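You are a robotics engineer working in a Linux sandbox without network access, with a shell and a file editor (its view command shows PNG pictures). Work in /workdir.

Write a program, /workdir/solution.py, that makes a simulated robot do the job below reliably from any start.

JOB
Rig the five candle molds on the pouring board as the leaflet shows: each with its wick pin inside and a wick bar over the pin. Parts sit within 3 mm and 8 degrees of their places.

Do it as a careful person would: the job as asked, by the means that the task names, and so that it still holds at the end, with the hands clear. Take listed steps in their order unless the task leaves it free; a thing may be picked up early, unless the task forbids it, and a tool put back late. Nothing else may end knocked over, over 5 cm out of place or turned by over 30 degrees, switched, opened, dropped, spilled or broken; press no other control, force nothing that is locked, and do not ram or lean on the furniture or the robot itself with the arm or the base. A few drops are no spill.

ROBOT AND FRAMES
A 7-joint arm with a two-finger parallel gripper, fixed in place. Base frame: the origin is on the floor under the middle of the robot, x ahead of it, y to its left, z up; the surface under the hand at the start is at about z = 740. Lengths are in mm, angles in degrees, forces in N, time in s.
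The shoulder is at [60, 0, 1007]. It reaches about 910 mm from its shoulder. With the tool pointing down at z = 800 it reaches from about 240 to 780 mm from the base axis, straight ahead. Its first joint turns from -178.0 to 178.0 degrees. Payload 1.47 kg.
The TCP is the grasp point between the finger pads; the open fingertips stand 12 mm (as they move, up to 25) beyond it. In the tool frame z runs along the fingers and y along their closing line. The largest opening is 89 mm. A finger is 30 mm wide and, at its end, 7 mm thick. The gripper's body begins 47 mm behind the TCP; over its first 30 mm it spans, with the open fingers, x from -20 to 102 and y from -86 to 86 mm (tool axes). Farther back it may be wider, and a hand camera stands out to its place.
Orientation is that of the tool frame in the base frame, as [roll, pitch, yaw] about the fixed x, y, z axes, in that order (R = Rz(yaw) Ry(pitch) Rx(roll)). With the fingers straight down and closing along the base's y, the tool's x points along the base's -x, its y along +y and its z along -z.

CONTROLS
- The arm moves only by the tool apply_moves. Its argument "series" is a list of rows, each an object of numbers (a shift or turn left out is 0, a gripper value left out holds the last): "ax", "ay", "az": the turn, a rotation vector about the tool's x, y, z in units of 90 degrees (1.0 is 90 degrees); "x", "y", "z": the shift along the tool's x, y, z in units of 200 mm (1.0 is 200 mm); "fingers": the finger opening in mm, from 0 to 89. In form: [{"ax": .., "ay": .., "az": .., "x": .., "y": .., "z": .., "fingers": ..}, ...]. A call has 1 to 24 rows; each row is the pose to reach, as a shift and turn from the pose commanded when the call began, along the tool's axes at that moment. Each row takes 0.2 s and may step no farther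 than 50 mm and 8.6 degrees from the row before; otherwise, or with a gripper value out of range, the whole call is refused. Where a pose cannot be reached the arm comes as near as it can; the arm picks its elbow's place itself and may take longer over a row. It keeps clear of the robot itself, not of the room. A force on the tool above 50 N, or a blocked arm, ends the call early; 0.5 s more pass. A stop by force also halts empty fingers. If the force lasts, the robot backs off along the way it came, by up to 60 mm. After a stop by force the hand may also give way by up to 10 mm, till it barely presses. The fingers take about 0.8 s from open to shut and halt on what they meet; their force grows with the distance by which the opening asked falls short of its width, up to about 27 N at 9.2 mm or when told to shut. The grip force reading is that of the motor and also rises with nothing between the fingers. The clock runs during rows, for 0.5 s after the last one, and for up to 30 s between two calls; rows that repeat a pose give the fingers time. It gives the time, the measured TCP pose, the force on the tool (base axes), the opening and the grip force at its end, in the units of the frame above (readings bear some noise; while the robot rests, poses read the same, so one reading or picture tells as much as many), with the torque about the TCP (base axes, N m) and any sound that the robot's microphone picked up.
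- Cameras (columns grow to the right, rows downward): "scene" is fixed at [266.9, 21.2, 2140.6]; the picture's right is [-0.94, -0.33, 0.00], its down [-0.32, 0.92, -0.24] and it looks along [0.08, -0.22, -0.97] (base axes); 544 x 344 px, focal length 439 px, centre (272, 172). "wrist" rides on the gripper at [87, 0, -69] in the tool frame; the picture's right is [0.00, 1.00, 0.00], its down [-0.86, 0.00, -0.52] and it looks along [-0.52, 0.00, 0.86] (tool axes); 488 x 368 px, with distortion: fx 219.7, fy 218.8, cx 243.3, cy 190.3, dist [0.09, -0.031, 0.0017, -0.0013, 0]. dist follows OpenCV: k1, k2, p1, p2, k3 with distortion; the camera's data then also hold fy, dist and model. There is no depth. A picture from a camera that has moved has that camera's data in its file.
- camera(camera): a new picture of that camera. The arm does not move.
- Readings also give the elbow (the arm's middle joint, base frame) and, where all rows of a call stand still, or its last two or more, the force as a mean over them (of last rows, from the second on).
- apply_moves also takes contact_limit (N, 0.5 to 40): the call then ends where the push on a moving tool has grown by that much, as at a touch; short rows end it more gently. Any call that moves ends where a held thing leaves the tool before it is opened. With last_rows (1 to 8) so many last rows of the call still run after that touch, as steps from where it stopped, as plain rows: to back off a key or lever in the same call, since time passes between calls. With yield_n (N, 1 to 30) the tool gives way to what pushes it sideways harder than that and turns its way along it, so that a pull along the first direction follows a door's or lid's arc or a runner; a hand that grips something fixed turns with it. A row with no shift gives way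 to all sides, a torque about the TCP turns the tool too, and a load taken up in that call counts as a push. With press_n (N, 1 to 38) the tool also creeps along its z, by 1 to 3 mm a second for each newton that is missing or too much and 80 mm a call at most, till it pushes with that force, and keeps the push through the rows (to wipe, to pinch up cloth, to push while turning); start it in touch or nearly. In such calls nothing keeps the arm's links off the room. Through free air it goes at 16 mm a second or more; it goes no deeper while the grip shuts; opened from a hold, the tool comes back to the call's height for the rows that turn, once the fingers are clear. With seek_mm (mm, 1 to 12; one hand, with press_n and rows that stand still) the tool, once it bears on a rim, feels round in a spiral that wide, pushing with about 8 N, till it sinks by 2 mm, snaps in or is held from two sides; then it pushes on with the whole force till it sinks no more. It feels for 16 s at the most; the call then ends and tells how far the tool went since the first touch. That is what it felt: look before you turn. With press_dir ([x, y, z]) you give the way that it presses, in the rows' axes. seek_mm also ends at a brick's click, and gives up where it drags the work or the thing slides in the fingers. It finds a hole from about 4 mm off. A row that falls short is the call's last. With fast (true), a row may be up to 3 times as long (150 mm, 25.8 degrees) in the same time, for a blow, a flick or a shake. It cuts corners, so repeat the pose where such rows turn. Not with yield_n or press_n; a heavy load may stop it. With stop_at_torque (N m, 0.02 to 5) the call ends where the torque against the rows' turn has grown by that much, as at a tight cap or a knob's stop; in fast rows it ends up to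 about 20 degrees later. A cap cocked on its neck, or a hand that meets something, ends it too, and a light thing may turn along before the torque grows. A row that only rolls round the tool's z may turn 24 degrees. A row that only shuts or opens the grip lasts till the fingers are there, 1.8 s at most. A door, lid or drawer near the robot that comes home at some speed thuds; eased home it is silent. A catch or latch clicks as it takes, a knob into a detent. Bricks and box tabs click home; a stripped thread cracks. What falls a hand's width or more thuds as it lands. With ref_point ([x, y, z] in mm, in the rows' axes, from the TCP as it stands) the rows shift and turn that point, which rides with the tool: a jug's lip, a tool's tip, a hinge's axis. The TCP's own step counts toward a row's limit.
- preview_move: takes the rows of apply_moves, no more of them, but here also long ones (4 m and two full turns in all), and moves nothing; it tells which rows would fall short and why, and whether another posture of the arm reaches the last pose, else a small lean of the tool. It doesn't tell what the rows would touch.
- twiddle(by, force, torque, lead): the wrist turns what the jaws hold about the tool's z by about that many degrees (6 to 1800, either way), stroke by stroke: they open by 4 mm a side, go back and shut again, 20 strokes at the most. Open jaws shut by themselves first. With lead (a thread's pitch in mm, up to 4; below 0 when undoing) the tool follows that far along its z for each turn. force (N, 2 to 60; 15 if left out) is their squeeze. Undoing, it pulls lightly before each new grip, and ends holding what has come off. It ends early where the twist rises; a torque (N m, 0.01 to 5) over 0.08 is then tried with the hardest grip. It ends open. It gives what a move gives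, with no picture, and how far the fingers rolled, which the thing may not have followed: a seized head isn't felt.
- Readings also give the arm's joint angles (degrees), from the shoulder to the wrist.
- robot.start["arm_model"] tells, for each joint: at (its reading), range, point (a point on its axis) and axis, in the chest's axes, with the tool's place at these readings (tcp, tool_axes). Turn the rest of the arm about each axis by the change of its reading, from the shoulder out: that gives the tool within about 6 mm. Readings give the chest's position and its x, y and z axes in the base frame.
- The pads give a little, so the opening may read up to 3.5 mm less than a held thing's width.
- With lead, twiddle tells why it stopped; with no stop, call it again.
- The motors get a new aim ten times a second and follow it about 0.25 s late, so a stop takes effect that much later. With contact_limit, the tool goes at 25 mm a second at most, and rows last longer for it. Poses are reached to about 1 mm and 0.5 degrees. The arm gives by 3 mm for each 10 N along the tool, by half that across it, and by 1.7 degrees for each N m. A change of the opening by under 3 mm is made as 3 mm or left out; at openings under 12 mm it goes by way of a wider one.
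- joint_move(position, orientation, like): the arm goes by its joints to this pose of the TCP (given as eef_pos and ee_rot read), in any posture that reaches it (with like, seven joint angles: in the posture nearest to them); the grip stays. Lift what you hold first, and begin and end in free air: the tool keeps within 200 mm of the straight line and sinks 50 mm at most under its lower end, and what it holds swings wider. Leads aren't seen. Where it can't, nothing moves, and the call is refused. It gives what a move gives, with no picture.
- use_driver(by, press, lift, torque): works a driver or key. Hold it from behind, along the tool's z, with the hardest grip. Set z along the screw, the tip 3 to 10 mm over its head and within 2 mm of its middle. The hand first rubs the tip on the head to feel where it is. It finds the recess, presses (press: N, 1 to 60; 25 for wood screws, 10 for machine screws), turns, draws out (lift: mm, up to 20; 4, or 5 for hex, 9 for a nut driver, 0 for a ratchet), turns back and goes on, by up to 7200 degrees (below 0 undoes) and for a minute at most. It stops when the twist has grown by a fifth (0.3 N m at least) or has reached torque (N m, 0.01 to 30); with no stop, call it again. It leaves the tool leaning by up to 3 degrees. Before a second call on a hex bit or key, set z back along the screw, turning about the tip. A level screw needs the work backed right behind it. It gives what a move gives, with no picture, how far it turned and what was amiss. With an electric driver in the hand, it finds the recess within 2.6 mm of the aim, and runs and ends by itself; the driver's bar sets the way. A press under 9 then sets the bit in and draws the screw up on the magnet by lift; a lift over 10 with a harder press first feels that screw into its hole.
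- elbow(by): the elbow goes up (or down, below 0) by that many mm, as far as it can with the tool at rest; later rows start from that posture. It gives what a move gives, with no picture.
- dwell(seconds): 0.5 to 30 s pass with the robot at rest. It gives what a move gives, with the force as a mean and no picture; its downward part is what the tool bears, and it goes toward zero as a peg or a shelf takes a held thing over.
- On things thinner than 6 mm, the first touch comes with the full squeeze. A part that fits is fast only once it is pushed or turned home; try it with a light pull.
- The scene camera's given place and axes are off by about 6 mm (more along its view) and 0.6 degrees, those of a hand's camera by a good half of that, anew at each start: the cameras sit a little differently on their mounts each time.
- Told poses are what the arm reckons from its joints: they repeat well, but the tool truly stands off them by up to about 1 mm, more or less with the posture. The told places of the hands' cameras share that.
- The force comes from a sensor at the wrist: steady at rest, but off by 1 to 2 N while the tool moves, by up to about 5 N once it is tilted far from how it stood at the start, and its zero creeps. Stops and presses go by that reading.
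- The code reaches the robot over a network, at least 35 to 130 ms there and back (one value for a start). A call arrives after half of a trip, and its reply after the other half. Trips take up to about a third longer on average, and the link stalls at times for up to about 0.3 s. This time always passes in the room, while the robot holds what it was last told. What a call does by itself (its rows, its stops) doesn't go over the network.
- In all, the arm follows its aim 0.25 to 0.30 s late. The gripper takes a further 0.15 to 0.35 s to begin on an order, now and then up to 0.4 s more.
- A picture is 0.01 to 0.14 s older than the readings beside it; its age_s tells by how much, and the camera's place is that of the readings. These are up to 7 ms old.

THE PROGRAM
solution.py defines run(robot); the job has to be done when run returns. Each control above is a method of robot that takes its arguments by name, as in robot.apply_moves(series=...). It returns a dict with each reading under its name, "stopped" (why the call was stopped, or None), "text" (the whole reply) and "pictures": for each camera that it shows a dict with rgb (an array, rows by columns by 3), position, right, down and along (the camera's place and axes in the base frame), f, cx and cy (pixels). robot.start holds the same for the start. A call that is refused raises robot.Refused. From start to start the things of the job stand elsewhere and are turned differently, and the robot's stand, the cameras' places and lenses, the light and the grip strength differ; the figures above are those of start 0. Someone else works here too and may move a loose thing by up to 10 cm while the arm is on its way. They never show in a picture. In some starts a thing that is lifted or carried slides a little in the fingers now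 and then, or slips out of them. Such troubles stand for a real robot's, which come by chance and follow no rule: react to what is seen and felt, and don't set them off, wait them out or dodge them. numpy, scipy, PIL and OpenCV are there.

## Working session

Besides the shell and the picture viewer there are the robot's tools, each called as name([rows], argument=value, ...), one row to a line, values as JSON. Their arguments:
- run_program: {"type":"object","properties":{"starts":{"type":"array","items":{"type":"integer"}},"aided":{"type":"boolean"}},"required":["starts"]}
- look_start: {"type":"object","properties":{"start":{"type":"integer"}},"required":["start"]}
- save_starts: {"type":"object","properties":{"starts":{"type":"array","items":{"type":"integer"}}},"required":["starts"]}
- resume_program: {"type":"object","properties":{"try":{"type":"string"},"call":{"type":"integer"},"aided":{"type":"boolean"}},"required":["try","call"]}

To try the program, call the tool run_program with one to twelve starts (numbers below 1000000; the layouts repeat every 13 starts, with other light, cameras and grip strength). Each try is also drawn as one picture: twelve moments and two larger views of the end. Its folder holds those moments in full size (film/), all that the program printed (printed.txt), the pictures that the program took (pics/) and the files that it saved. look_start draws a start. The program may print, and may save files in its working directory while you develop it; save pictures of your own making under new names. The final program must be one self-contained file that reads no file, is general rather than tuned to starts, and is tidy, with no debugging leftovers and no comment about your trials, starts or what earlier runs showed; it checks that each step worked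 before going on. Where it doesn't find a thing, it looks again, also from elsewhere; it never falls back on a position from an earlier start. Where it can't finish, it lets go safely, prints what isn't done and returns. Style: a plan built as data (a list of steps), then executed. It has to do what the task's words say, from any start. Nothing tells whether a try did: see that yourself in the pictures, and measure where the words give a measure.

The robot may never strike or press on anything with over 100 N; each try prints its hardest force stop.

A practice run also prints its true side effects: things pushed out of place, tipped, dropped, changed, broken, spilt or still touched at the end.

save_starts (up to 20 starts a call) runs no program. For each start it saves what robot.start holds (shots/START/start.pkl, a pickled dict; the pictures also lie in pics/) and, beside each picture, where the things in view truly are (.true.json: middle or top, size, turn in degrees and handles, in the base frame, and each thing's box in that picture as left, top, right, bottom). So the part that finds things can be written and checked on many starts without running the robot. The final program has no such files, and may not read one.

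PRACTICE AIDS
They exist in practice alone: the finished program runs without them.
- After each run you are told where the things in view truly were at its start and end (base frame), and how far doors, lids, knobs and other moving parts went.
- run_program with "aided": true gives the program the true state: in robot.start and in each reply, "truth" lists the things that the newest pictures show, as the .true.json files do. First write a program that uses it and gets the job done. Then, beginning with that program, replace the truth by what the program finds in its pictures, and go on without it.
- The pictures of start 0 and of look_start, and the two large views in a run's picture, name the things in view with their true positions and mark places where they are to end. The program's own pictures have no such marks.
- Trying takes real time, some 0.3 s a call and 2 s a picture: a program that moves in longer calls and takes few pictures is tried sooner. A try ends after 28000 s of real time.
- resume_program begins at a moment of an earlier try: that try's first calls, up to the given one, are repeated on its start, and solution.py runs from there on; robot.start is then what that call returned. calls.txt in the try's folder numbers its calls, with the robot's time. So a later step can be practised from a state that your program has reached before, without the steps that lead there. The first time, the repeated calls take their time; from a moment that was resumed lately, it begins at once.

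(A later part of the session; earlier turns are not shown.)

```bash
cd /workdir && ls -la . src runs | head -100 && cat src/a_geom.py
```

```text
.:
total 184
drwxr-xr-x  8 agent agent  4096 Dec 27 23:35 .
drwxr-xr-x 22 root  root   4096 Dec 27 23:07 ..
-rw-r--r--  1 agent agent   829 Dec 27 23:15 geo.py
-rw-r--r--  1 agent agent 30041 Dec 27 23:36 lib.py
-rw-r--r--  1 agent agent  1035 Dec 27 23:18 m1.py
-rw-r--r--  1 agent agent  3804 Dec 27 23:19 m2.py
-rw-r--r--  1 agent agent   842 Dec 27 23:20 m3.py
-rw-r--r--  1 agent agent  1087 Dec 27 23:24 m4.py
-rw-r--r--  1 agent agent  1590 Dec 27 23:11 mot.py
drwxr-xr-x  2 agent agent  4096 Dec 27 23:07 pics
-rw-r--r--  1 agent agent 56744 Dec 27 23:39 rows.pkl
drwxr-xr-x 17 agent agent  4096 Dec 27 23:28 runs
-rw-r--r--  1 agent agent   589 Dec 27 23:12 sheet.py
drwxr-xr-x 15 agent agent  4096 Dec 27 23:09 shots
-rw-r--r--  1 agent agent 24037 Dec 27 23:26 solution.py
drwxr-xr-x  2 agent agent  4096 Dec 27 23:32 src
drwxr-xr-x  3 agent agent  4096 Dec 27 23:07 start0
-rw-r--r--  1 agent agent  1669 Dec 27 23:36 t1.py
-rw-r--r--  1 agent agent   758 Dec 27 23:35 t2.py
-rw-r--r--  1 agent agent   454 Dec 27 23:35 t3.py
drwxr-xr-x  2 agent agent  4096 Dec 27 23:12 v

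runs:
total 68
drwxr-xr-x 17 agent agent 4096 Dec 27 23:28 .
drwxr-xr-x  8 agent agent 4096 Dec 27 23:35 ..
drwxr-xr-x  4 agent agent 4096 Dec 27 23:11 002_start0
drwxr-xr-x  4 agent agent 4096 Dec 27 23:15 003_start6
drwxr-xr-x  4 agent agent 4096 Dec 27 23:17 004_start0
drwxr-xr-x  4 agent agent 4096 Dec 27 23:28 005_start0
drwxr-xr-x  4 agent agent 4096 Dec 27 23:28 005_start1
drwxr-xr-x  4 agent agent 4096 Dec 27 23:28 005_start10
drwxr-xr-x  4 agent agent 4096 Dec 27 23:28 005_start11
drwxr-xr-x  4 agent agent 4096 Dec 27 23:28 005_start2
drwxr-xr-x  4 agent agent 4096 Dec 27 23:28 005_start3
drwxr-xr-x  4 agent agent 4096 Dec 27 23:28 005_start4
drwxr-xr-x  4 agent agent 4096 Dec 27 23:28 005_start5
drwxr-xr-x  4 agent agent 4096 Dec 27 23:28 005_start6
drwxr-xr-x  4 agent agent 4096 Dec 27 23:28 005_start7
drwxr-xr-x  4 agent agent 4096 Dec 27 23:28 005_start8
drwxr-xr-x  4 agent agent 4096 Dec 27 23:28 005_start9

src:
total 48
drwxr-xr-x 2 agent agent 4096 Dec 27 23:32 .
drwxr-xr-x 8 agent agent 4096 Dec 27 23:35 ..
-rw-r--r-- 1 agent agent 6463 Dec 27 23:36 a_geom.py
-rw-r--r-- 1 agent agent 9647 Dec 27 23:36 b_view.py
-rw-r--r-- 1 agent agent 7817 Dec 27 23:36 c_find.py
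-rw-r--r-- 1 agent agent 6114 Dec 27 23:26 d_arm.py
-rw-r--r-- 1 agent agent 1577 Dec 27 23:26 x_survey.py
"""Rig five candle molds on the pouring board: pins, then molds, then bars.

Poses are 4 x 4 matrices in mm; angles are in degrees. The frame of a part has its origin in the
middle of its underside. The frame of the board lies on the table under the middle seat, with x
along the row of seats.
"""
from collections import namedtuple
from functools import lru_cache
from itertools import product

import cv2
import numpy as np
from scipy.spatial.transform import Rotation

# ------------------------------------------------------------------------------------------------
# Sizes
# ------------------------------------------------------------------------------------------------

TABLE_ABOUT = 740.0
SEATS = {"square": -160.0, "oval": -80.0, "diamond": 0.0, "round": 80.0, "hexagon": 160.0}
BOARD_HALF, BOARD_TOP = (210.0, 55.0), 18.0
SEAT_FLOOR, RING_TOP, SEAT_TOP, RING_RADIUS = 21.0, 25.7, 31.0, 16.1
LEAFLET_HALF, LEAFLET_HEIGHT, LEAFLET_LEAN = 210.0, 265.0, 28.0
PIN_HEIGHT, DISC_RADIUS, DISC_TOP, SHAFT_RADIUS = 88.0, 13.0, 2.0, 2.5
MOLD_HEIGHT, WALL = 65.0, 3.0
BAR_HALF, BAR_SIDE, HUB_RADIUS = 34.0, 12.0, 7.5
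POLYGONS = {"square": (22.0, (0, 90, 180, 270)),            # half width, directions of the faces
            "hexagon": (23.0, (0, 60, 120, 180, 240, 300)),
            "diamond": (20.5, (36, 144, 216, 324))}
ELLIPSES = {"round": (24.0, 24.0), "oval": (28.5, 21.0)}
SYMMETRY = {"square": 90, "hexagon": 60, "diamond": 180, "oval": 180, "bar": 180,
            "round": 0, "pin": 0}
UP = np.array([0.0, 0.0, 1.0])


# ------------------------------------------------------------------------------------------------
# Geometry
# ------------------------------------------------------------------------------------------------

def pose(position=(0, 0, 0), axes=np.eye(3)):
    matrix = np.eye(4)
    matrix[:3, :3], matrix[:3, 3] = axes, position
    return matrix


def turn(vector):
    return Rotation.from_rotvec(vector, degrees=True).as_matrix()


def twist_pose(six):
    return pose(six[:3], turn(six[3:]))


def level(x, y, z, yaw=0.0):
    return pose((x, y, z), turn(UP * yaw))


def shifted(matrix, by):
    return pose(by) @ matrix


def inverse(matrix):
    return pose(-matrix[:3, :3].T @ matrix[:3, 3], matrix[:3, :3].T)


def apply(matrix, points):
    return np.asarray(points) @ matrix[:3, :3].T + matrix[:3, 3]


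def unit(vector):
    return vector / np.maximum(np.linalg.norm(vector, axis=-1, keepdims=True), 1e-9)


def heading(degrees):
    angle = np.radians(degrees)
    return np.stack([np.cos(angle), np.sin(angle), 0 * angle], axis=-1)


def bearing(vector):
    return np.degrees(np.arctan2(vector[1], vector[0]))


def angle_between(a, b):
    return np.degrees(np.arccos(np.clip(unit(a) @ unit(b), -1, 1)))


def wrap(angle, period=360.0):
    return (angle + period / 2) % period - period / 2


def box_corners(low, high):
    return np.array(list(product(*zip(low, high))), float)


def ellipse(a, b, count):
    """Points and outward normals of an ellipse."""
    ring = heading(np.arange(count) * 360.0 / count)
    return ring * [a, b, 0], unit(ring * [b, a, 0])


def outline(shape, grow=0.0, count=60, span=0.8):
    """Points and outward normals of a mold's outer wall, moved outward by grow."""
    if shape in ELLIPSES:
        points, normals = ellipse(*ELLIPSES[shape], count)
        return points + grow * normals, normals
    half, directions = POLYGONS[shape]
    faces = heading(np.array(directions, float))
    before = np.roll(faces, 1, axis=0)
    corners = (half + grow) * (faces + before) / (1 + (faces * before).sum(1, keepdims=True))
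    share = 0.5 + span * np.linspace(-0.5, 0.5, count // len(faces))[:, None, None]
    points = corners + share * (np.roll(corners, -1, axis=0) - corners)
    return points.transpose(1, 0, 2).reshape(-1, 3), np.repeat(faces, len(share), axis=0)


def bar_outline():
    """Points and outward normals of a bar's straight sides and ends."""
    along, over = np.r_[-31:-9:10j, 9:31:10j], np.linspace(-4, 4, 7)
    points, normals = [], []
    for side in (1, -1):
        points += [(x, side * BAR_SIDE / 2, 0) for x in along]
        points += [(side * BAR_HALF, y, 0) for y in over]
        normals += [(0, side, 0)] * len(along) + [(side, 0, 0)] * len(over)
    return np.array(points), np.array(normals, float)


def layers(points, heights):
    return np.concatenate([points + UP * z for z in heights])


@lru_cache(maxsize=None)
def surface(kind):
    """Points a few mm apart all over a part."""
    if kind == "pin":
        return np.r_[layers(ellipse(DISC_RADIUS, DISC_RADIUS, 12)[0], [0, DISC_TOP]),
                     layers(ellipse(SHAFT_RADIUS, SHAFT_RADIUS, 4)[0], np.linspace(8, PIN_HEIGHT, 12))]
    if kind == "bar":
        sides = np.array(list(product(np.linspace(-BAR_HALF, BAR_HALF, 11), (-6, 6), (0,))))
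        return layers(np.r_[sides, [[0, HUB_RADIUS, 0], [0, -HUB_RADIUS, 0]]], [0, BAR_SIDE])
    return layers(outline(kind, 0, 28, 1.0)[0], np.linspace(0, MOLD_HEIGHT, 7))


def height_of(kind):
    return {"pin": PIN_HEIGHT, "bar": BAR_SIDE}.get(kind, MOLD_HEIGHT)


def middle(kind, matrix):
    return apply(matrix, UP * height_of(kind) / 2)


def overlapping(kind, matrix, other_kind, other_matrix):
    """Whether two sightings lie too close together to be two parts."""
    room = sum({"pin": 9.0, "bar": 5.5}.get(k, 17.0) for k in (kind, other_kind))
    return np.linalg.norm((middle(kind, matrix) - middle(other_kind, other_matrix))[:2]) < room


def fingertip(opening):
    """How far the fingers stand beyond the TCP."""
    return np.sqrt(55.0 ** 2 - (opening / 2 - 8.6) ** 2) - 29.8


def finger_boxes(opening):
    """Pads, fingers and knuckles as (low, high) corners in the tool frame."""
    inner, tip = opening / 2, fingertip(opening)
    right = [((-16, inner, tip - 15), (16, inner + 7, tip)),
             ((-16, inner, tip - 50), (16, inner + 14, tip - 14)),
             ((-16, inner, tip - 62), (16, inner + 28, tip - 40)),
             ((-16, inner, tip - 95), (16, 53 + 0.37 * opening, tip - 54))]
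    left = [((low[0], -high[1], low[2]), (high[0], -low[1], high[2])) for low, high in right]
    return right + left


HAND_BOXES = [((-24, -52, -90), (24, 52, -43)),         # body
              ((-38, -52, -250), (38, 52, -85)),        # body and flange
              ((-56, -18, -122), (-24, 18, -76)),       # cable box
              ((30, -16, -125), (105, 16, -56))]        # camera on its stalk
```

```bash
cd /workdir && cat src/b_view.py
```

```text
# ------------------------------------------------------------------------------------------------
# Pictures and the fitting of known shapes to them
# ------------------------------------------------------------------------------------------------

# Points on edges, with the edge's direction and the direction from its bright side to its dark
# side. Where half is above zero the point lies on a bright stripe of that half width instead.
Edges = namedtuple("Edges", "points along across half")
Fit = namedtuple("Fit", "pose support seen")


def level_edges(points, normals, z, half=0.0):
    return Edges(points + UP * z, np.cross(UP, normals), normals, np.full(len(points), half))


def joined(*groups):
    return Edges(*(np.concatenate(field) for field in zip(*groups)))


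def subset(edges, keep):
    return Edges(*(field[keep] for field in edges))


def sample(image, pixels):
    """Interpolated values of an image at an array of pixel positions."""
    grid = pixels.reshape(len(pixels), -1, 2).astype(np.float32)
    values = cv2.remap(image, grid, None, cv2.INTER_LINEAR, borderMode=cv2.BORDER_CONSTANT)
    return values.reshape(pixels.shape[:-1] + image.shape[2:])


class View:
    """A picture, the pose of its camera, and which of its pixels the hand leaves free."""

    def __init__(self, picture, mount=np.eye(4), tool=None, opening=None):
        axes = np.c_[picture["right"], picture["down"], picture["along"]]
        self.told = pose(picture["position"], Rotation.from_matrix(axes).as_matrix())
        self.camera = self.told @ mount
        self.tool = tool
        self.focal = np.array([picture["f"], picture.get("fy", picture["f"])])
        self.centre = np.array([picture["cx"], picture["cy"]])
        self.distortion = picture.get("dist", np.zeros(5))
        self.rgb = cv2.GaussianBlur(picture["rgb"].astype(np.float32), (0, 0), 0.6)
        self.free = np.zeros(self.rgb.shape[:2], np.float32)
        self.free[4:-3, 3:-3] = 1
        if tool is not None:
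            for low, high in finger_boxes(opening):
                self.cover(self.free, apply(tool, box_corners(low, high)))
        self.channels = self.colour_channels()

    @property
    def eye(self):
        return self.camera[:3, 3]

    def colour_channels(self):
        """Tints against the table's colour, to find things by, and lights, to find edges by."""
        red, green, blue = np.moveaxis(self.rgb + 6, 2, 0)
        warm, yellow = np.log(red / green), np.log(green / blue)
        plain = (self.free > 0) & (green > 60) & (abs(warm - 0.12) < 0.2) & (yellow > 0.14)
        warmth, yellowness, light = (np.median(c[plain] if plain.any() else c)
                                     for c in (warm, yellow, red))
        return {"grey": warmth + yellowness - warm - yellow,
                "green": warmth - warm,
                "red": warm - warmth,
                "disc": (blue * np.exp(warmth + yellowness) - red) / light,
                "bar": (0.7 * green - red) / light,
                "rim": np.log(blue + 10),
                "seat": np.log(np.maximum(red - 0.5 * green, 0) + 20)}

    def project(self, points, camera=None):
        """Pixels of points; what lies far outside the field of view lands outside the picture."""
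        local = apply(inverse(self.camera if camera is None else camera), points)
        depth = np.maximum(local[..., 2], 0.6 * np.hypot(local[..., 0], local[..., 1]) + 1e-6)
        x, y = local[..., 0] / depth, local[..., 1] / depth
        k1, k2, p1, p2, k3 = self.distortion
        r2 = x * x + y * y
        radial = 1 + r2 * (k1 + r2 * (k2 + r2 * k3))
        bent = np.stack([x * radial + 2 * p1 * x * y + p2 * (r2 + 2 * x * x),
                         y * radial + 2 * p2 * x * y + p1 * (r2 + 2 * y * y)], axis=-1)
        return bent * self.focal + self.centre

    def cover(self, mask, points, value=0):
        """Paints the convex body of these points into a mask."""
        hull = cv2.convexHull(np.round(self.project(points)).astype(np.int32))
        cv2.fillConvexPoly(mask, hull, value)

    def find_edges(self, channel, edges, matrix, reach, free):
        """Where the picture shows each edge, within reach pixels of where the pose puts it."""
        pixels, ahead, aside = (self.project(apply(matrix, edges.points + step))
                                for step in (0, 0.5 * edges.along, 0.5 * edges.across))
        along = unit(ahead - pixels)
        normal = along[:, ::-1] * [1, -1]
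        scale = 2 * ((aside - pixels) * normal).sum(1)
        normal *= np.sign(scale)[:, None]
        half = np.where(edges.half > 0, np.maximum(edges.half * abs(scale), 0.8), 0)[:, None]
        steps = np.arange(-reach - 0.25, reach + 0.3, 0.25)

        def fall(offset):
            line = pixels[:, None] + (steps + offset)[..., None] * normal[:, None]
            return sum(sign * sample(self.channels[channel],
                                     line + (side * along - 0.7 * sign * normal)[:, None])
                       for side in (-0.8, 0.8) for sign in (1, -1)) / 2

        outer, inner = fall(half), -fall(-half)
        response = np.where(half > 0, np.minimum(outer, inner) + 0.25 * (outer + inner), outer)
        rows = np.arange(len(pixels))
        best = (response * (1 - 0.3 * (steps / reach) ** 2))[:, 1:-1].argmax(1) + 1
        left, peak, right = (response[rows, best + k] for k in (-1, 0, 1))
        nudge = np.clip((right - left) / np.maximum(2 * (2 * peak - left - right), 1e-6), -1, 1)
        found = pixels + (steps[best] + 0.25 * nudge)[:, None] * normal
        ends = pixels[:, None] + ((half + 1.5) * [-1, 1])[..., None] * normal[:, None]
        seen = sample(free, ends).min(1) > 0.99
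        sharp = seen & (peak > 0.035) & (peak > 0.97 * np.maximum(left, right))
        return found, normal, sharp, seen

    def fit(self, channel, model, start, spread, reaches=(3.0, 1.5, 1.0), free=None, about=None):
        """Fits a pose to the picture's edges.

        model(eye) gives the edges that show from an eye in the thing's own frame. spread tells how
        far the pose may shift and turn from start, along the axes of the frame about.
        """
        free = self.free if free is None else free
        about = start if about is None else about
        change, local = np.zeros(6), inverse(about) @ start

        def moved(six):
            return about @ twist_pose(six) @ local

        for reach in reaches:
            matrix = moved(change)
            edges = model(apply(inverse(matrix), self.eye))
            found, normal, sharp, seen = self.find_edges(channel, edges, matrix, reach, free)

            def misses(six):
                pixels = self.project(apply(moved(six), edges.points[sharp]))
                return ((pixels - found[sharp]) * normal[sharp]).sum(1)

            if sharp.sum() < 6:
                return Fit(matrix, 0.0, seen.mean())
            change = solve(misses, change, spread, 0.3 * reach)
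        support = np.exp(-(misses(change) / 0.7) ** 2).sum() / seen.sum()
        return Fit(moved(change), support, seen.mean())


def solve(misses, values, spread, tolerance):
    """Robust least squares, with each value held toward zero by its spread."""
    spread = np.asarray(spread, float)
    basis = np.diag(spread)[spread > 0]
    scaled = values[spread > 0] / spread[spread > 0]
    for _ in range(3):
        miss = misses(scaled @ basis)
        slopes = np.array([misses(scaled @ basis + 1e-3 * row) - miss for row in basis]) / 1e-3
        weighted = slopes / (1 + (miss / tolerance) ** 2)
        scaled = scaled - np.linalg.solve(weighted @ slopes.T + np.eye(len(basis)),
                                          weighted @ miss + scaled)
    return scaled @ basis


class Plan:
    """A picture as seen from straight above on one level, over a rectangle of a frame."""

    def __init__(self, view, frame, z, low, high, step):
        self.step = step
        x, y = np.meshgrid(np.arange(low[0], high[0], step), np.arange(low[1], high[1], step))
        self.points = apply(frame, np.stack([x, y, np.full(x.shape, z)], axis=-1))
        self.pixels = view.project(self.points)

    def of(self, image):
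        return sample(image, self.pixels)

    def kernel(self, points):
        """Weights that average a plan over these points around each of its cells."""
        cells = points[:, :2] / self.step
        size = int(abs(cells).max()) + 2
        weights = np.zeros((2 * size + 1, 2 * size + 1), np.float32)
        np.add.at(weights, tuple(np.round(cells[:, ::-1] + size).astype(int).T), 1 / len(points))
        return weights

    def mean(self, image, points):
        return cv2.filter2D(image, -1, self.kernel(points), borderType=cv2.BORDER_CONSTANT)

    def spots(self, image, width):
        """How much brighter than their surroundings things narrower than width are."""
        size = 2 * int(width / 2 / self.step + 0.5) + 1
        shape = cv2.getStructuringElement(cv2.MORPH_ELLIPSE, (size, size))
        return cv2.morphologyEx(self.of(image), cv2.MORPH_TOPHAT, shape)

    def peaks(self, score, least, apart, most=12):
        score, cells = score.copy(), []
        while len(cells) < most and score.max() > least:
            row, column = np.unravel_index(score.argmax(), score.shape)
            cells.append((row, column))
            cv2.circle(score, (int(column), int(row)), int(apart / self.step), -1e3, -1)
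        return cells


def disc_points(inner, outer):
    x, y = (c.ravel() for c in np.meshgrid(*[np.arange(-outer, outer + 0.1, 0.75)] * 2))
    return np.c_[x, y, 0 * x][(np.hypot(x, y) >= inner) & (np.hypot(x, y) <= outer)]
```

```bash
cd /workdir && cat src/c_find.py
```

```text
# ------------------------------------------------------------------------------------------------
# Finding the board and the leaflet
# ------------------------------------------------------------------------------------------------

def seat_edges(shape):
    """The bright rim of a seat and the outside of the pin's ring, in the board's frame."""
    edges = joined(level_edges(*outline(shape, 3.4), SEAT_TOP, 1.35),
                   level_edges(*ellipse(RING_RADIUS, RING_RADIUS, 30), RING_TOP))
    return edges._replace(points=edges.points + [SEATS[shape], 0, 0])


BOARD_EDGES = joined(*(seat_edges(shape) for shape in SEATS))


def guess_board(view, centre, half, step):
    """The share that shows of the best row of five red seats near a place, and its pose."""
    plan = Plan(view, level(*centre[:2], TABLE_ABOUT), RING_TOP, (-half,) * 2, (half,) * 2, step)
    red = plan.of((view.channels["red"] > 0.55) * view.free)
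    seats = plan.mean(red, disc_points(0, 24)) - plan.mean(red, disc_points(40, 48))
    best = (-1.0, None)
    for yaw in range(0, 180, 2):
        score = plan.mean(seats, np.outer(list(SEATS.values()), heading(yaw)))
        if score.max() > best[0]:
            x, y, _ = plan.points.reshape(-1, 3)[score.argmax()]
            best = (score.max(), level(x, y, TABLE_ABOUT, yaw))
    return best


def fit_board(view, guess):
    """The board's pose in one picture, from a guess that may be 2 cm off."""
    rims = BOARD_EDGES.points[BOARD_EDGES.half > 0]
    fits = []
    for height in (-8, 0, 8):
        plan = Plan(view, shifted(guess, UP * height), SEAT_TOP, (-230, -70), (230, 70), 1.0)
        score = plan.mean(np.tanh(plan.spots(view.channels["seat"], 8) / 0.15), rims)
        near = (slice(45, -45), slice(205, -205))
        place = plan.points[near].reshape(-1, 3)[score[near].argmax()] - UP * SEAT_TOP
        fits.append(view.fit("seat", lambda eye: BOARD_EDGES, pose(place, guess[:3, :3]),
                             (10, 10, 10, 0, 0, 3), (4, 2.5, 1.5, 1)))
    return max(fits, key=lambda fit: fit.support)


def calibrate(views, boards):
    """How the hand's camera truly sits and where the board is, from several views of the board."""
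    sightings = []
    for view, board in zip(views, boards):
        found, normal, sharp, _ = view.find_edges("seat", BOARD_EDGES, board, 1.0, view.free)
        sightings.append((view, BOARD_EDGES.points[sharp], found[sharp], normal[sharp]))

    def misses(values):
        board, mount = boards[0] @ twist_pose(values[6:]), twist_pose(values[:6])
        return np.concatenate([((view.project(apply(board, points), view.told @ mount) - found)
                                * normal).sum(1) for view, points, found, normal in sightings])

    values = np.zeros(12)
    for tolerance in (10, 2, 0.5):
        values = solve(misses, values, (4, 4, 6, 0.5, 0.5, 0.5, 20, 20, 20, 0, 0, 3), tolerance)
    return twist_pose(values[:6]), boards[0] @ twist_pose(values[6:]), np.median(abs(misses(values)))


def find_leaflet(views, board):
    """The frame of the leaflet: the middle of its foot line, with y toward the board."""
    total, weight = 0.0, 1e-6
    for view in views:
        plan = Plan(view, board, 0, (-520, -300), (520, -60), 3.0)
        total = total + plan.of(np.clip(view.channels["grey"], 0, 0.2) * view.free)
        weight = weight + plan.of(view.free)
    pale = (total / weight).astype(np.float32)
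    foot = np.outer(np.linspace(-1, 1, 60), [LEAFLET_HALF, 0, 0])
    best = (-1.0, None)
    for yaw in range(-16, 17, 2):
        behind, before = (plan.mean(pale, apply(level(0, 0, 0, yaw), foot + [0, y, 0]))
                          for y in (-6, 6))
        score = behind - before
        if score.max() > best[0]:
            place = plan.points.reshape(-1, 3)[score.argmax()]
            best = (score.max(), pose(place, board[:3, :3] @ turn(UP * yaw)))
    return best[1] if best[0] > 0.06 else None


# ------------------------------------------------------------------------------------------------
# Finding the parts
# ------------------------------------------------------------------------------------------------

def silhouette(points, normals, height, eye):
    """The outline of a low prism: its foot on the side of the eye, its top on the far side."""
    facing = ((eye - points) * normals).sum(1) > 0
    return level_edges(points + np.outer(~facing, UP * height), normals, 0.0)


def part_model(kind):
    """The colour channel in which a part shows best, and its edges as seen from an eye."""
    if kind == "pin":
        return "disc", lambda eye: silhouette(*ellipse(DISC_RADIUS, DISC_RADIUS, 48), DISC_TOP, eye)
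    if kind == "bar":
        return "bar", lambda eye: silhouette(*bar_outline(), BAR_SIDE, eye)
    return "rim", lambda eye: level_edges(*outline(kind, -WALL / 2), MOLD_HEIGHT, WALL / 2)


def fit_standing(view, kind, guess, free):
    """Refines the pose of a part that stands level, at about the guessed height."""
    spread = (5, 5, 0.4, 0, 0, 10 if SYMMETRY[kind] else 0)
    return view.fit(*part_model(kind), guess, spread, free=free)


def pin_guesses(view, plan, free):
    usable = plan.of(free * (view.rgb[..., 1] > 30) * (view.channels["green"] < 0.25)) > 0.99
    grey = np.minimum(plan.spots(np.maximum(view.channels["grey"], -0.2), 40), 0.25) * usable
    score = plan.mean(grey, disc_points(4, 11)) - plan.mean(grey, disc_points(16, 19))
    return [("pin", cell, 0) for cell in plan.peaks(score, 0.07, 18)]


def bar_guesses(view, plan, free):
    green = plan.of((view.channels["green"] > 0.35) * free)
    yaws = np.arange(0, 180, 7.5)
    body = np.array(list(product(np.arange(-32, 33, 1.0), (-4, -2, 0, 2, 4), (0,))))
    points, normals = bar_outline()
    scores = np.array([plan.mean(green, body @ turn(UP * -yaw))
                       - plan.mean(green, (points + 5 * normals) @ turn(UP * -yaw)) for yaw in yaws])
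    return [("bar", cell, yaws[scores[(..., *cell)].argmax()])
            for cell in plan.peaks(scores.max(0), 0.4, 22)]


def mold_guesses(view, plan, free):
    usable = plan.of(free * (abs(view.channels["red"]) < 0.3)) > 0.5
    stripes = np.tanh(plan.spots(view.channels["rim"], 8) / 0.15) * usable
    guesses = []
    for kind in SEATS:
        yaws = np.arange(0, SYMMETRY[kind] or 1, 7.5)
        rim = outline(kind, -WALL / 2, 120, 0.95)[0]
        scores = np.array([plan.mean(stripes, rim @ turn(UP * -yaw)) for yaw in yaws])
        guesses += [(kind, cell, yaws[scores[(..., *cell)].argmax()])
                    for cell in plan.peaks(scores.max(0), 0.42, 30, most=4)]
    return guesses


def find_standing(view, frame, low, high, free, bare):
    """All level parts that show in a rectangle of a frame, as (kind, fit).

    free marks the pixels in which a part may show, bare those in which the table may show.
    """
    found, bare = [], bare.copy()
    for guesses, z, mask, least in ((mold_guesses, MOLD_HEIGHT, free, 0.55),
                                    (bar_guesses, 0.7 * BAR_SIDE, free, 0.45),
                                    (pin_guesses, DISC_TOP, bare, 0.4)):
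        plan = Plan(view, frame, z, low, high, 1.5)
        fits = [(kind, fit_standing(view, kind, pose(plan.points[cell] - UP * z,
                                                     frame[:3, :3] @ turn(UP * yaw)), mask))
                for kind, cell, yaw in guesses(view, plan, mask)]
        for kind, fit in sorted(fits, key=lambda item: -item[1].support * item[1].seen):
            if fit.support > least and fit.seen > 0.7 and not any(
                    overlapping(kind, fit.pose, other, known.pose) for other, known in found):
                found.append((kind, fit))
                if kind in SEATS:
                    view.cover(bare, apply(fit.pose, surface(kind)))
    return found
```

```bash
cd /workdir && cat src/d_arm.py src/x_survey.py
```

```text
# ------------------------------------------------------------------------------------------------
# The arm
# ------------------------------------------------------------------------------------------------

class Trouble(Exception):
    """A step did not work out."""


class Arm:
    """Moves the tool through poses, and keeps the newest readings."""

    def __init__(self, robot):
        self.robot, self.reading = robot, robot.start
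        model = robot.start["arm_model"]
        joints = np.array(model["point"]) + robot.start["chest position"]
        self.shoulder = joints[1]
        self.upper_arm = np.linalg.norm(joints[3] - joints[1])
        self.forearm = np.linalg.norm(joints[4] - joints[3])
        self.forearm_bend = angle_between(joints[4] - joints[3], np.array(model["axis"][4]))
        behind = joints[5] - model["tcp"] - robot.start["chest position"]
        self.wrist_back = -behind @ model["axis"][6]
        self.wrist_aside = np.linalg.norm(np.cross(behind, model["axis"][6]))
        self.mount = np.eye(4)
        self.camera_place = inverse(self.tool) @ View(robot.start["pictures"]["wrist"]).told

    @property
    def tool(self):
        axes = Rotation.from_euler("xyz", self.reading["ee_rot"], degrees=True).as_matrix()
        return pose(self.reading["eef_pos"], axes)

    @property
    def opening(self):
        return self.reading["gripper_width"]

    def outward(self, point):
        return bearing(point - self.shoulder)

    def facing(self, point, twist=0.0, lean=0.0):
        """Axes of a tool that points down and leans toward its camera, turned from outward."""
        return turn(UP * (self.outward(point) + twist)) @ turn([0, -lean, 0]) @ np.diag([1, -1, -1])

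    def coordinates(self, tool):
        """Position, tilt from straight down, and twist from outward: moves are linear in these."""
        tilt = unit(np.cross(-UP, tool[:3, 2])) * angle_between(-UP, tool[:3, 2])
        twist = wrap(bearing(turn(-tilt) @ tool[:3, 0]) - self.outward(tool[:3, 3]))
        return np.r_[tool[:3, 3], tilt, twist]

    def from_coordinates(self, values):
        return pose(values[:3], turn(values[3:6]) @ self.facing(values[:3], values[6]))

    def between(self, start, end, step):
        """Evenly spaced poses after start, up to end."""
        a, b = self.coordinates(start), self.coordinates(end)
        swing = abs(b[6] - a[6] + wrap(self.outward(b[:3]) - self.outward(a[:3])))
        count = int(np.ceil(max(np.linalg.norm(b[:3] - a[:3]) / step,
                                np.hypot(np.linalg.norm(b[3:6] - a[3:6]), swing) / 6.5, 0.5)))
        return [self.from_coordinates(a + (b - a) * (k + 1) / count) for k in range(count)]

    def posture(self, tool):
        """Elbow, wrist, reach to spare, and the bend and twist of the wrist, with the elbow up."""
        forward = tool[:3, 2]
        flange = tool[:3, 3] - self.wrist_back * forward - self.shoulder
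        hinge = np.cross(UP, heading(bearing(flange)))
        side = unit(np.cross(forward, hinge))
        for _ in range(3):
            wrist = flange - self.wrist_aside * side
            span = np.linalg.norm(wrist)
            hinge = unit(np.cross(UP, wrist))
            cosine = (span ** 2 + self.upper_arm ** 2 - self.forearm ** 2) / (2 * span * self.upper_arm)
            elbow = turn(-hinge * np.degrees(np.arccos(min(cosine, 1)))) @ unit(wrist) * self.upper_arm
            axis = turn(hinge * self.forearm_bend) @ unit(wrist - elbow)
            side = unit(axis - (axis @ forward) * forward)
        return Posture(elbow + self.shoulder, wrist + self.shoulder,
                       self.upper_arm + self.forearm - span, angle_between(axis, forward),
                       angle_between(side, tool[:3, 0]))

    def run(self, poses, opening=None, **options):
        """Goes through closely spaced poses. Tells whether it got to the last one."""
        for first in range(0, len(poses), 24):
            origin, rows = inverse(self.tool), []
            for target in poses[first:first + 24]:
                change = origin @ target
                spin = Rotation.from_matrix(change[:3, :3]).as_rotvec(degrees=True)
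                values = np.r_[change[:3, 3] / 200, spin / 90].tolist()
                rows.append(dict(zip(("x", "y", "z", "ax", "ay", "az"), values)))
                if opening is not None:
                    rows[-1]["fingers"] = float(opening)
            self.reading = self.robot.apply_moves(series=rows, **options)
            if self.reading["stopped"] or np.linalg.norm(self.tool[:3, 3] - target[:3, 3]) > 6:
                return False
        return True

    def move(self, *waypoints, step=35.0, opening=None):
        """Goes through waypoints in free air and comes to rest."""
        poses = [self.tool]
        for waypoint in waypoints:
            poses += self.between(poses[-1], waypoint, step)
        if not self.run(poses[1:] + poses[-1:], opening):
            raise Trouble(f"the arm stopped short ({self.reading['stopped'] or 'out of reach'})")

    def grip(self, opening):
        self.run([self.tool] * 3, opening)

    def unwind(self, target):
        """Goes to a pose by the joints, into the posture with the elbow up."""
        like = [self.outward(target[:3, 3]), 10, 0, 95, 0, 75, 0]
        angles = Rotation.from_matrix(target[:3, :3]).as_euler("xyz", degrees=True)
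        self.reading = self.robot.joint_move(position=target[:3, 3].tolist(),
                                             orientation=angles.tolist(), like=like)

    def look(self):
        picture = self.robot.camera(camera="wrist")["pictures"]["wrist"]
        return View(picture, self.mount, self.tool, self.opening)

    def viewpoint(self, point, distance, twist=0.0, lean=0.0, slant=15.0):
        """A tool pose whose camera sees the point slant degrees off the tool's axis."""
        axes = self.facing(point, twist, lean)
        sight = turn([0, -slant, 0]) @ UP * distance
        return pose(point - axes @ (sight + self.camera_place[:3, 3]), axes)


Posture = namedtuple("Posture", "elbow wrist spare bend twist")

def run(robot):
    import pickle
    arm=Arm(robot); log=[]
    def look(name):
        r=robot.camera(camera='wrist'); log.append(dict(name=name,pic=r['pictures']['wrist'],tool=arm.tool,opening=arm.opening,truth=r.get('truth'),joints=arm.reading['joint angles']))
        return View(r['pictures']['wrist'],arm.mount,arm.tool,arm.opening)
    s,b=guess_board(View(robot.start['pictures']['scene']),arm.shoulder,900,6)
    tgt=arm.viewpoint(b[:3,3],360,0,10,10)
    arm.unwind(tgt); arm.move(tgt,opening=0)
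    v=look('first'); s2,b=guess_board(v,b[:3,3],350,3); f=fit_board(v,b)
    views=[v]; boards=[f.pose]; b=f.pose
    sup=[f.support]
    for tw,ln in ((-90,0),(-90,-25),(0,0),(0,25),(90,0),(90,25)):
        t=arm.viewpoint(b[:3,3]+UP*30,230,tw,ln,20); arm.move(t)
        e=inverse(t)@arm.tool; po=arm.posture(arm.tool)
        v=look(f'cal{tw}_{ln}'); f=v.fit('red light',lambda e:BOARD_EDGES,b,(10,10,10,0,0,3),(7,4,2,1.5,1)); views.append(v); boards.append(f.pose); sup.append(f.support)
        if robot.start['eef_pos'][0]==281.8: print(tw,ln,e[:3,3].round(2),arm.reading['joint angles'],np.round(po[2:]),arm.reading['elbow'],po.elbow.round())
    arm.mount,b,miss=calibrate(views,boards)
    print('board',round(s,2),round(s2,2),np.round(sup,2),b[:3,3].round(1),round(bearing(b[:3,0]),1),arm.mount[:3,3].round(1),round(miss,2))
    for x,y in ((-300,-60),(0,-60),(300,-60),(300,170),(0,170),(-300,170)):
        arm.move(arm.viewpoint(apply(b,[x,y,0]),330,0,20,20)); look(f'sv{x}_{y}')
    pickle.dump(dict(log=log,mount=arm.mount,board=b),open('log.pkl','wb'))
```

```bash
cd /workdir && cat t1.py t2.py sheet.py; cat shots/0/pics/*wrist*.true.json | head -80
```

```text
from lib import *; import pickle,json,time,sys
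def kind_of(n): return {'wick pin':'pin','wick bar':'bar','hexagonal mold':'hexagon'}.get(n,n.split()[0])
rows=[]
for s in range(12):
    D=pickle.load(open(f'runs/005_start{s}/log.pkl','rb'))
    T=[t for t in json.load(open(f'shots/{s}/pics/000_scene.true.json'))['things'] if t['name']!='leaflet']
    V=[View(e['pic'],np.eye(4),e['tool'],e['opening']) for e in D['log']]
    t=time.time()
    F=[fit_board(v,D['board']) for v in V]; ok=[i for i,f in enumerate(F) if f.support>.45 and f.seen>.3]
    mount,b,miss=calibrate([V[i] for i in ok],[F[i].pose for i in ok])
    V=[View(e['pic'],mount,e['tool'],e['opening']) for e in D['log']]
    lf=find_leaflet(V[7:10],b); q=inverse(b)@lf
    print(s,b[:3,3].round(1),round(bearing(b[:3,0]),1),mount[:3,3].round(1),round(miss,2),q[:2,3].round(),round(bearing(q[:3,0])),round(time.time()-t,1))
    for vi,v in enumerate(V[7:]):
        free=v.free.copy()
        v.cover(free,apply(lf,[[x,y,z] for x in(-215,215) for y,z in((3,0),(-200,0),(-141,268))]))
        bare=free.copy(); v.cover(bare,apply(b,box_corners((-210,-55,0),(210,55,18)))); v.cover(bare,apply(b,box_corners((-234,-13,0),(234,13,8))))
        c=apply(inverse(b),v.eye)[:2]; t=time.time()
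        for k,f in find_standing(v,b,c-330,c+330,free,bare):
            d=[np.linalg.norm(np.array(t['centre'][:2])-f.pose[:2,3]) for t in T]; j=int(np.argmin(d))
            rows.append((s,vi,k,kind_of(T[j]['name']),j,d[j],f.support,f.seen,wrap(bearing(f.pose[:3,0])-T[j]['yaw'],SYMMETRY[k] or 1e-9),*apply(inverse(b),f.pose[:3,3])[:2],np.linalg.norm(f.pose[:2,3]-v.eye[:2])))
pickle.dump(rows,open('rows.pkl','wb'))
import pickle,numpy as np
R=pickle.load(open('rows.pkl','rb'))
for k in ('pin','bar','square','oval','diamond','round','hexagon'):
    g=np.array([r[5:9] for r in R if r[2]==k and r[3]==k and r[5]<8 and r[7]>.6])
    best={}
    for r in R:
        if r[2]==k==r[3] and r[5]<8: best[r[0],r[4]]=max(best.get((r[0],r[4]),0),r[6]*r[7])
    print(k,len(best),'best',np.round(sorted(best.values())[:4],2),'sup',np.percentile(g[:,1],[5,25,50]).round(2),'err',np.percentile(g[:,0],[50,95]).round(1),'yaw',np.percentile(abs(g[:,3]),[50,95]).round(1))
    bad=sorted([r for r in R if r[2]==k and not(r[3]==k and r[5]<8) and r[7]>.6],key=lambda r:-r[6])[:7]
    print('   false',[(r[0],r[1],r[3][:3],int(r[5]),round(float(r[6]),2),int(r[9]),int(r[10])) for r in bad])
import cv2, numpy as np, pickle, sys
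def sheet(ims,cols,out,scale=1,labels=None):
    ims=[cv2.resize(i,None,fx=scale,fy=scale,interpolation=cv2.INTER_CUBIC) if scale!=1 else i.copy() for i in ims]
    h=max(i.shape[0] for i in ims); w=max(i.shape[1] for i in ims)
    rows=(len(ims)+cols-1)//cols
    S=np.zeros((rows*h,cols*w,3),np.uint8)
    for k,i in enumerate(ims):
        i=np.ascontiguousarray(i)
        if labels: cv2.putText(i,str(labels[k]),(3,13),0,0.45,(255,255,0),1)
        S[k//cols*h:k//cols*h+i.shape[0],k%cols*w:k%cols*w+i.shape[1]]=i
    cv2.imwrite(out,S[...,::-1])
{"time_s": 0.0, "things": [{"name": "wick pin", "centre": [302.0, -351.0, 784.0], "size": [26.0, 26.0, 88.0], "yaw": 156.0, "tilt": 0, "foot_top_z": [740.0, 828.0], "box": [238, 133, 255, 166]}, {"name": "wick pin", "centre": [226.0, -712.0, 784.0], "size": [26.0, 26.0, 88.0], "yaw": -151.0, "tilt": 0, "foot_top_z": [740.0, 828.0]}, {"name": "wick pin", "centre": [250.0, -446.0, 784.0], "size": [26.0, 26.0, 88.0], "yaw": 103.0, "tilt": 0, "foot_top_z": [740.0, 828.0], "box": [155, 93, 187, 121]}, {"name": "wick pin", "centre": [425.0, -625.0, 784.0], "size": [26.0, 26.0, 88.0], "yaw": -65.0, "tilt": 0, "foot_top_z": [740.0, 828.0], "box": [51, 201, 98, 244]}, {"name": "wick pin", "centre": [130.0, -446.0, 784.0], "size": [26.0, 26.0, 88.0], "yaw": 8.0, "tilt": 0, "foot_top_z": [740.0, 828.0]}, {"name": "hexagonal mold", "centre": [352.0, -445.0, 772.0], "size": [46.0, 53.0, 65.0], "yaw": -174.0, "tilt": 0, "foot_top_z": [740.0, 805.0], "box": [160, 157, 205, 205]}, {"name": "round mold", "centre": [591.0, -22.0, 772.0], "size": [48.0, 48.0, 65.0], "yaw": 112.0, "tilt": 0, "foot_top_z": [740.0, 805.0], "box": [388, 264, 437, 308]}, {"name": "diamond mold", "centre": [672.0, -200.0, 772.0], "size": [51.0, 70.0, 65.0], "yaw": -128.0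, "tilt": 0, "foot_top_z": [740.0, 805.0], "box": [299, 286, 331, 330]}, {"name": "oval mold", "centre": [710.0, -311.0, 772.0], "size": [57.0, 42.0, 65.0], "yaw": -93.0, "tilt": 0, "foot_top_z": [740.0, 805.0], "box": [250, 297, 277, 337]}, {"name": "square mold", "centre": [328.0, -127.0, 772.0], "size": [44.0, 44.0, 65.0], "yaw": 90.0, "tilt": 0, "foot_top_z": [740.0, 805.0], "box": [372, 142, 447, 191]}, {"name": "wick bar", "centre": [425.0, -341.0, 746.0], "size": [68.0, 15.0, 12.0], "yaw": -51.0, "tilt": 0, "foot_top_z": [740.0, 752.0], "box": [235, 195, 269, 222]}, {"name": "wick bar", "centre": [528.0, -181.0, 746.0], "size": [68.0, 15.0, 12.0], "yaw": 123.0, "tilt": 0, "foot_top_z": [740.0, 752.0], "box": [313, 248, 324, 261]}, {"name": "wick bar", "centre": [217.0, -580.0, 746.0], "size": [68.0, 15.0, 12.0], "yaw": 69.0, "tilt": 0, "foot_top_z": [740.0, 752.0], "box": [28, 57, 96, 91]}, {"name": "wick bar", "centre": [352.0, -249.0, 746.0], "size": [68.0, 15.0, 12.0], "yaw": 140.0, "tilt": 0, "foot_top_z": [740.0, 752.0], "box": [291, 154, 329, 190]}, {"name": "wick bar", "centre": [79.0, -501.0, 746.0], "size": [68.0, 15.0, 12.0], "yaw": -11.0, "tilt": 0, "foot_top_z": [740.0, 752.0]}]}
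```

View /workdir/start0/pics/000_scene.png

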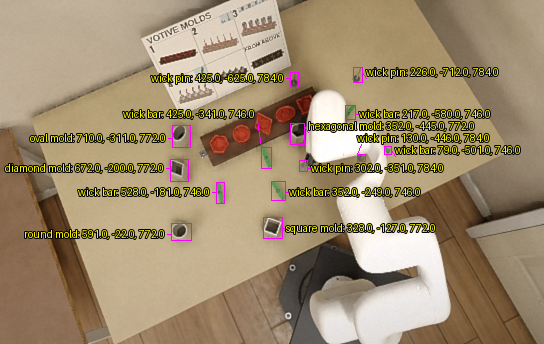

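```bash
cd /workdir && ls v runs/004_start0/pics runs/005_start4/pics; python3 -c "
import pickle
d=pickle.load(open('shots/0/start.pkl','rb'))
print(d.keys()); print(d['arm_model']); print(d['text'][:1500])
"; cat runs/005_start4/calls.txt | head -50; cat runs/005_start4/printed.txt
```

```text
runs/004_start0/pics:
000_scene.json
000_scene.png
000_wrist.json
000_wrist.png
003_wrist.json
003_wrist.png
007_wrist.json
007_wrist.png
010_wrist.json
010_wrist.png
014_wrist.json
014_wrist.png
017_wrist.json
017_wrist.png
021_wrist.json
021_wrist.png
025_wrist.json
025_wrist.png
030_wrist.json
030_wrist.png
035_wrist.json
035_wrist.png
039_wrist.json
039_wrist.png
044_wrist.json
044_wrist.png
049_wrist.json
049_wrist.png
054_wrist.json
054_wrist.png
059_wrist.json
059_wrist.png
064_wrist.json
064_wrist.png
070_wrist.json
070_wrist.png
075_wrist.json
075_wrist.png
080_wrist.json
080_wrist.png
085_wrist.json
085_wrist.png
090_wrist.json
090_wrist.png
095_wrist.json
095_wrist.png
100_wrist.json
100_wrist.png
104_wrist.json
104_wrist.png
109_wrist.json
109_wrist.png
114_wrist.json
114_wrist.png
119_wrist.json
119_wrist.png
123_wrist.json
123_wrist.png
128_wrist.json
128_wrist.png

runs/005_start4/pics:
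000_scene.json
000_scene.png
000_wrist.json
000_wrist.png
004_wrist.json
004_wrist.png
006_wrist.json
006_wrist.png
009_wrist.json
009_wrist.png
011_wrist.json
011_wrist.png
014_wrist.json
014_wrist.png
016_wrist.json
016_wrist.png
019_wrist.json
019_wrist.png
021_wrist.json
021_wrist.png
024_wrist.json
024_wrist.png
026_wrist.json
026_wrist.png
028_wrist.json
028_wrist.png
031_wrist.json
031_wrist.png
034_wrist.json
034_wrist.png

v:
a.png
b.png
ov0.png
ov1.png
ov2.png
ov3.png
s0.png
w0.png
dict_keys(['stopped', 'text', 'time', 'eef_pos', 'ee_rot', 'ft_force', 'torque', 'gripper_width', 'grasp_force', 'joint angles', 'elbow', 'chest position', 'chest axes', 'pictures', 'arm_model'])
{'at': [-56.5, -10.06, -1.73, 122.78, -0.21, 67.26, 122.11], 'range': [[-175.0, 175.0], [-116.0, 118.0], [-175.0, 175.0], [-3.0, 181.0], [-175.0, 175.0], [-95.0, 178.0], [-175.0, 175.0]], 'point': [[60.0, 0.0, 0.0], [60.0, 0.0, 0.0], [31.7, 42.7, 288.5], [58.9, -1.3, 297.7], [241.5, -295.0, 236.9], [241.5, -295.0, 236.9], [281.8, -359.5, 139.9]], 'axis': [[0.0, 0.0, 1.0], [0.8338, 0.552, 0.0], [-0.0964, 0.1457, 0.9846], [0.8499, 0.527, 0.0053], [0.4878, -0.7828, -0.3862], [0.8491, 0.5282, 0.0019], [0.0018, 0.0008, -1.0]], 'slides': [False, False, False, False, False, False, False], 'tcp': [282.1, -359.4, -9.9], 'tool_axes': [[-1.0, 0.004, -0.0018], [0.004, 1.0, 0.0008], [0.0018, 0.0008, -1.0]]}
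time: 0.0
eef_pos: [281.8, -359.2, 997.0]
ee_rot: [-180.0, 0.1, 179.8]
ft_force: [0.0, 0.0, 0.0]
torque: [0.0, 0.0, 0.0]
gripper_width: 88.8
grasp_force: 0.1
joint angles: [-56.5, -10.1, -1.7, 122.8, -0.2, 67.3, 122.1]
elbow: [58.9, -1.2, 1305.0]
chest position: [-0.2, -0.0, 1007.2]
chest axes: [[1.0, 0.0, 0.0], [0.0, 1.0, 0.0], [0.0, 0.0, 1.0]]
1 4.7 s joint_move
2 6.3 s apply_moves
3 6.4 s camera
4 10.7 s apply_moves
5 10.8 s camera
6 12.5 s apply_moves
7 12.6 s camera
8 16.5 s apply_moves
9 16.6 s camera
10 18.3 s apply_moves
11 18.5 s camera
12 22.4 s apply_moves
13 22.6 s camera
14 24.3 s apply_moves
15 24.4 s camera
16 29.2 s apply_moves
17 29.2 s camera
18 31.8 s apply_moves
19 31.8 s camera
20 34.3 s apply_moves
21 34.4 s camera
22 36.7 s apply_moves
23 36.8 s camera
24 39.3 s apply_moves
25 39.4 s camera
26 41.9 s apply_moves
27 42.0 s camera
board 0.95 0.97 [0.63 0.76 0.69 0.73 0.68 0.82 0.73] [643.9 -30.7 740.1] 89.7 [ 1.3  0.4 -2.2] 0.29
```

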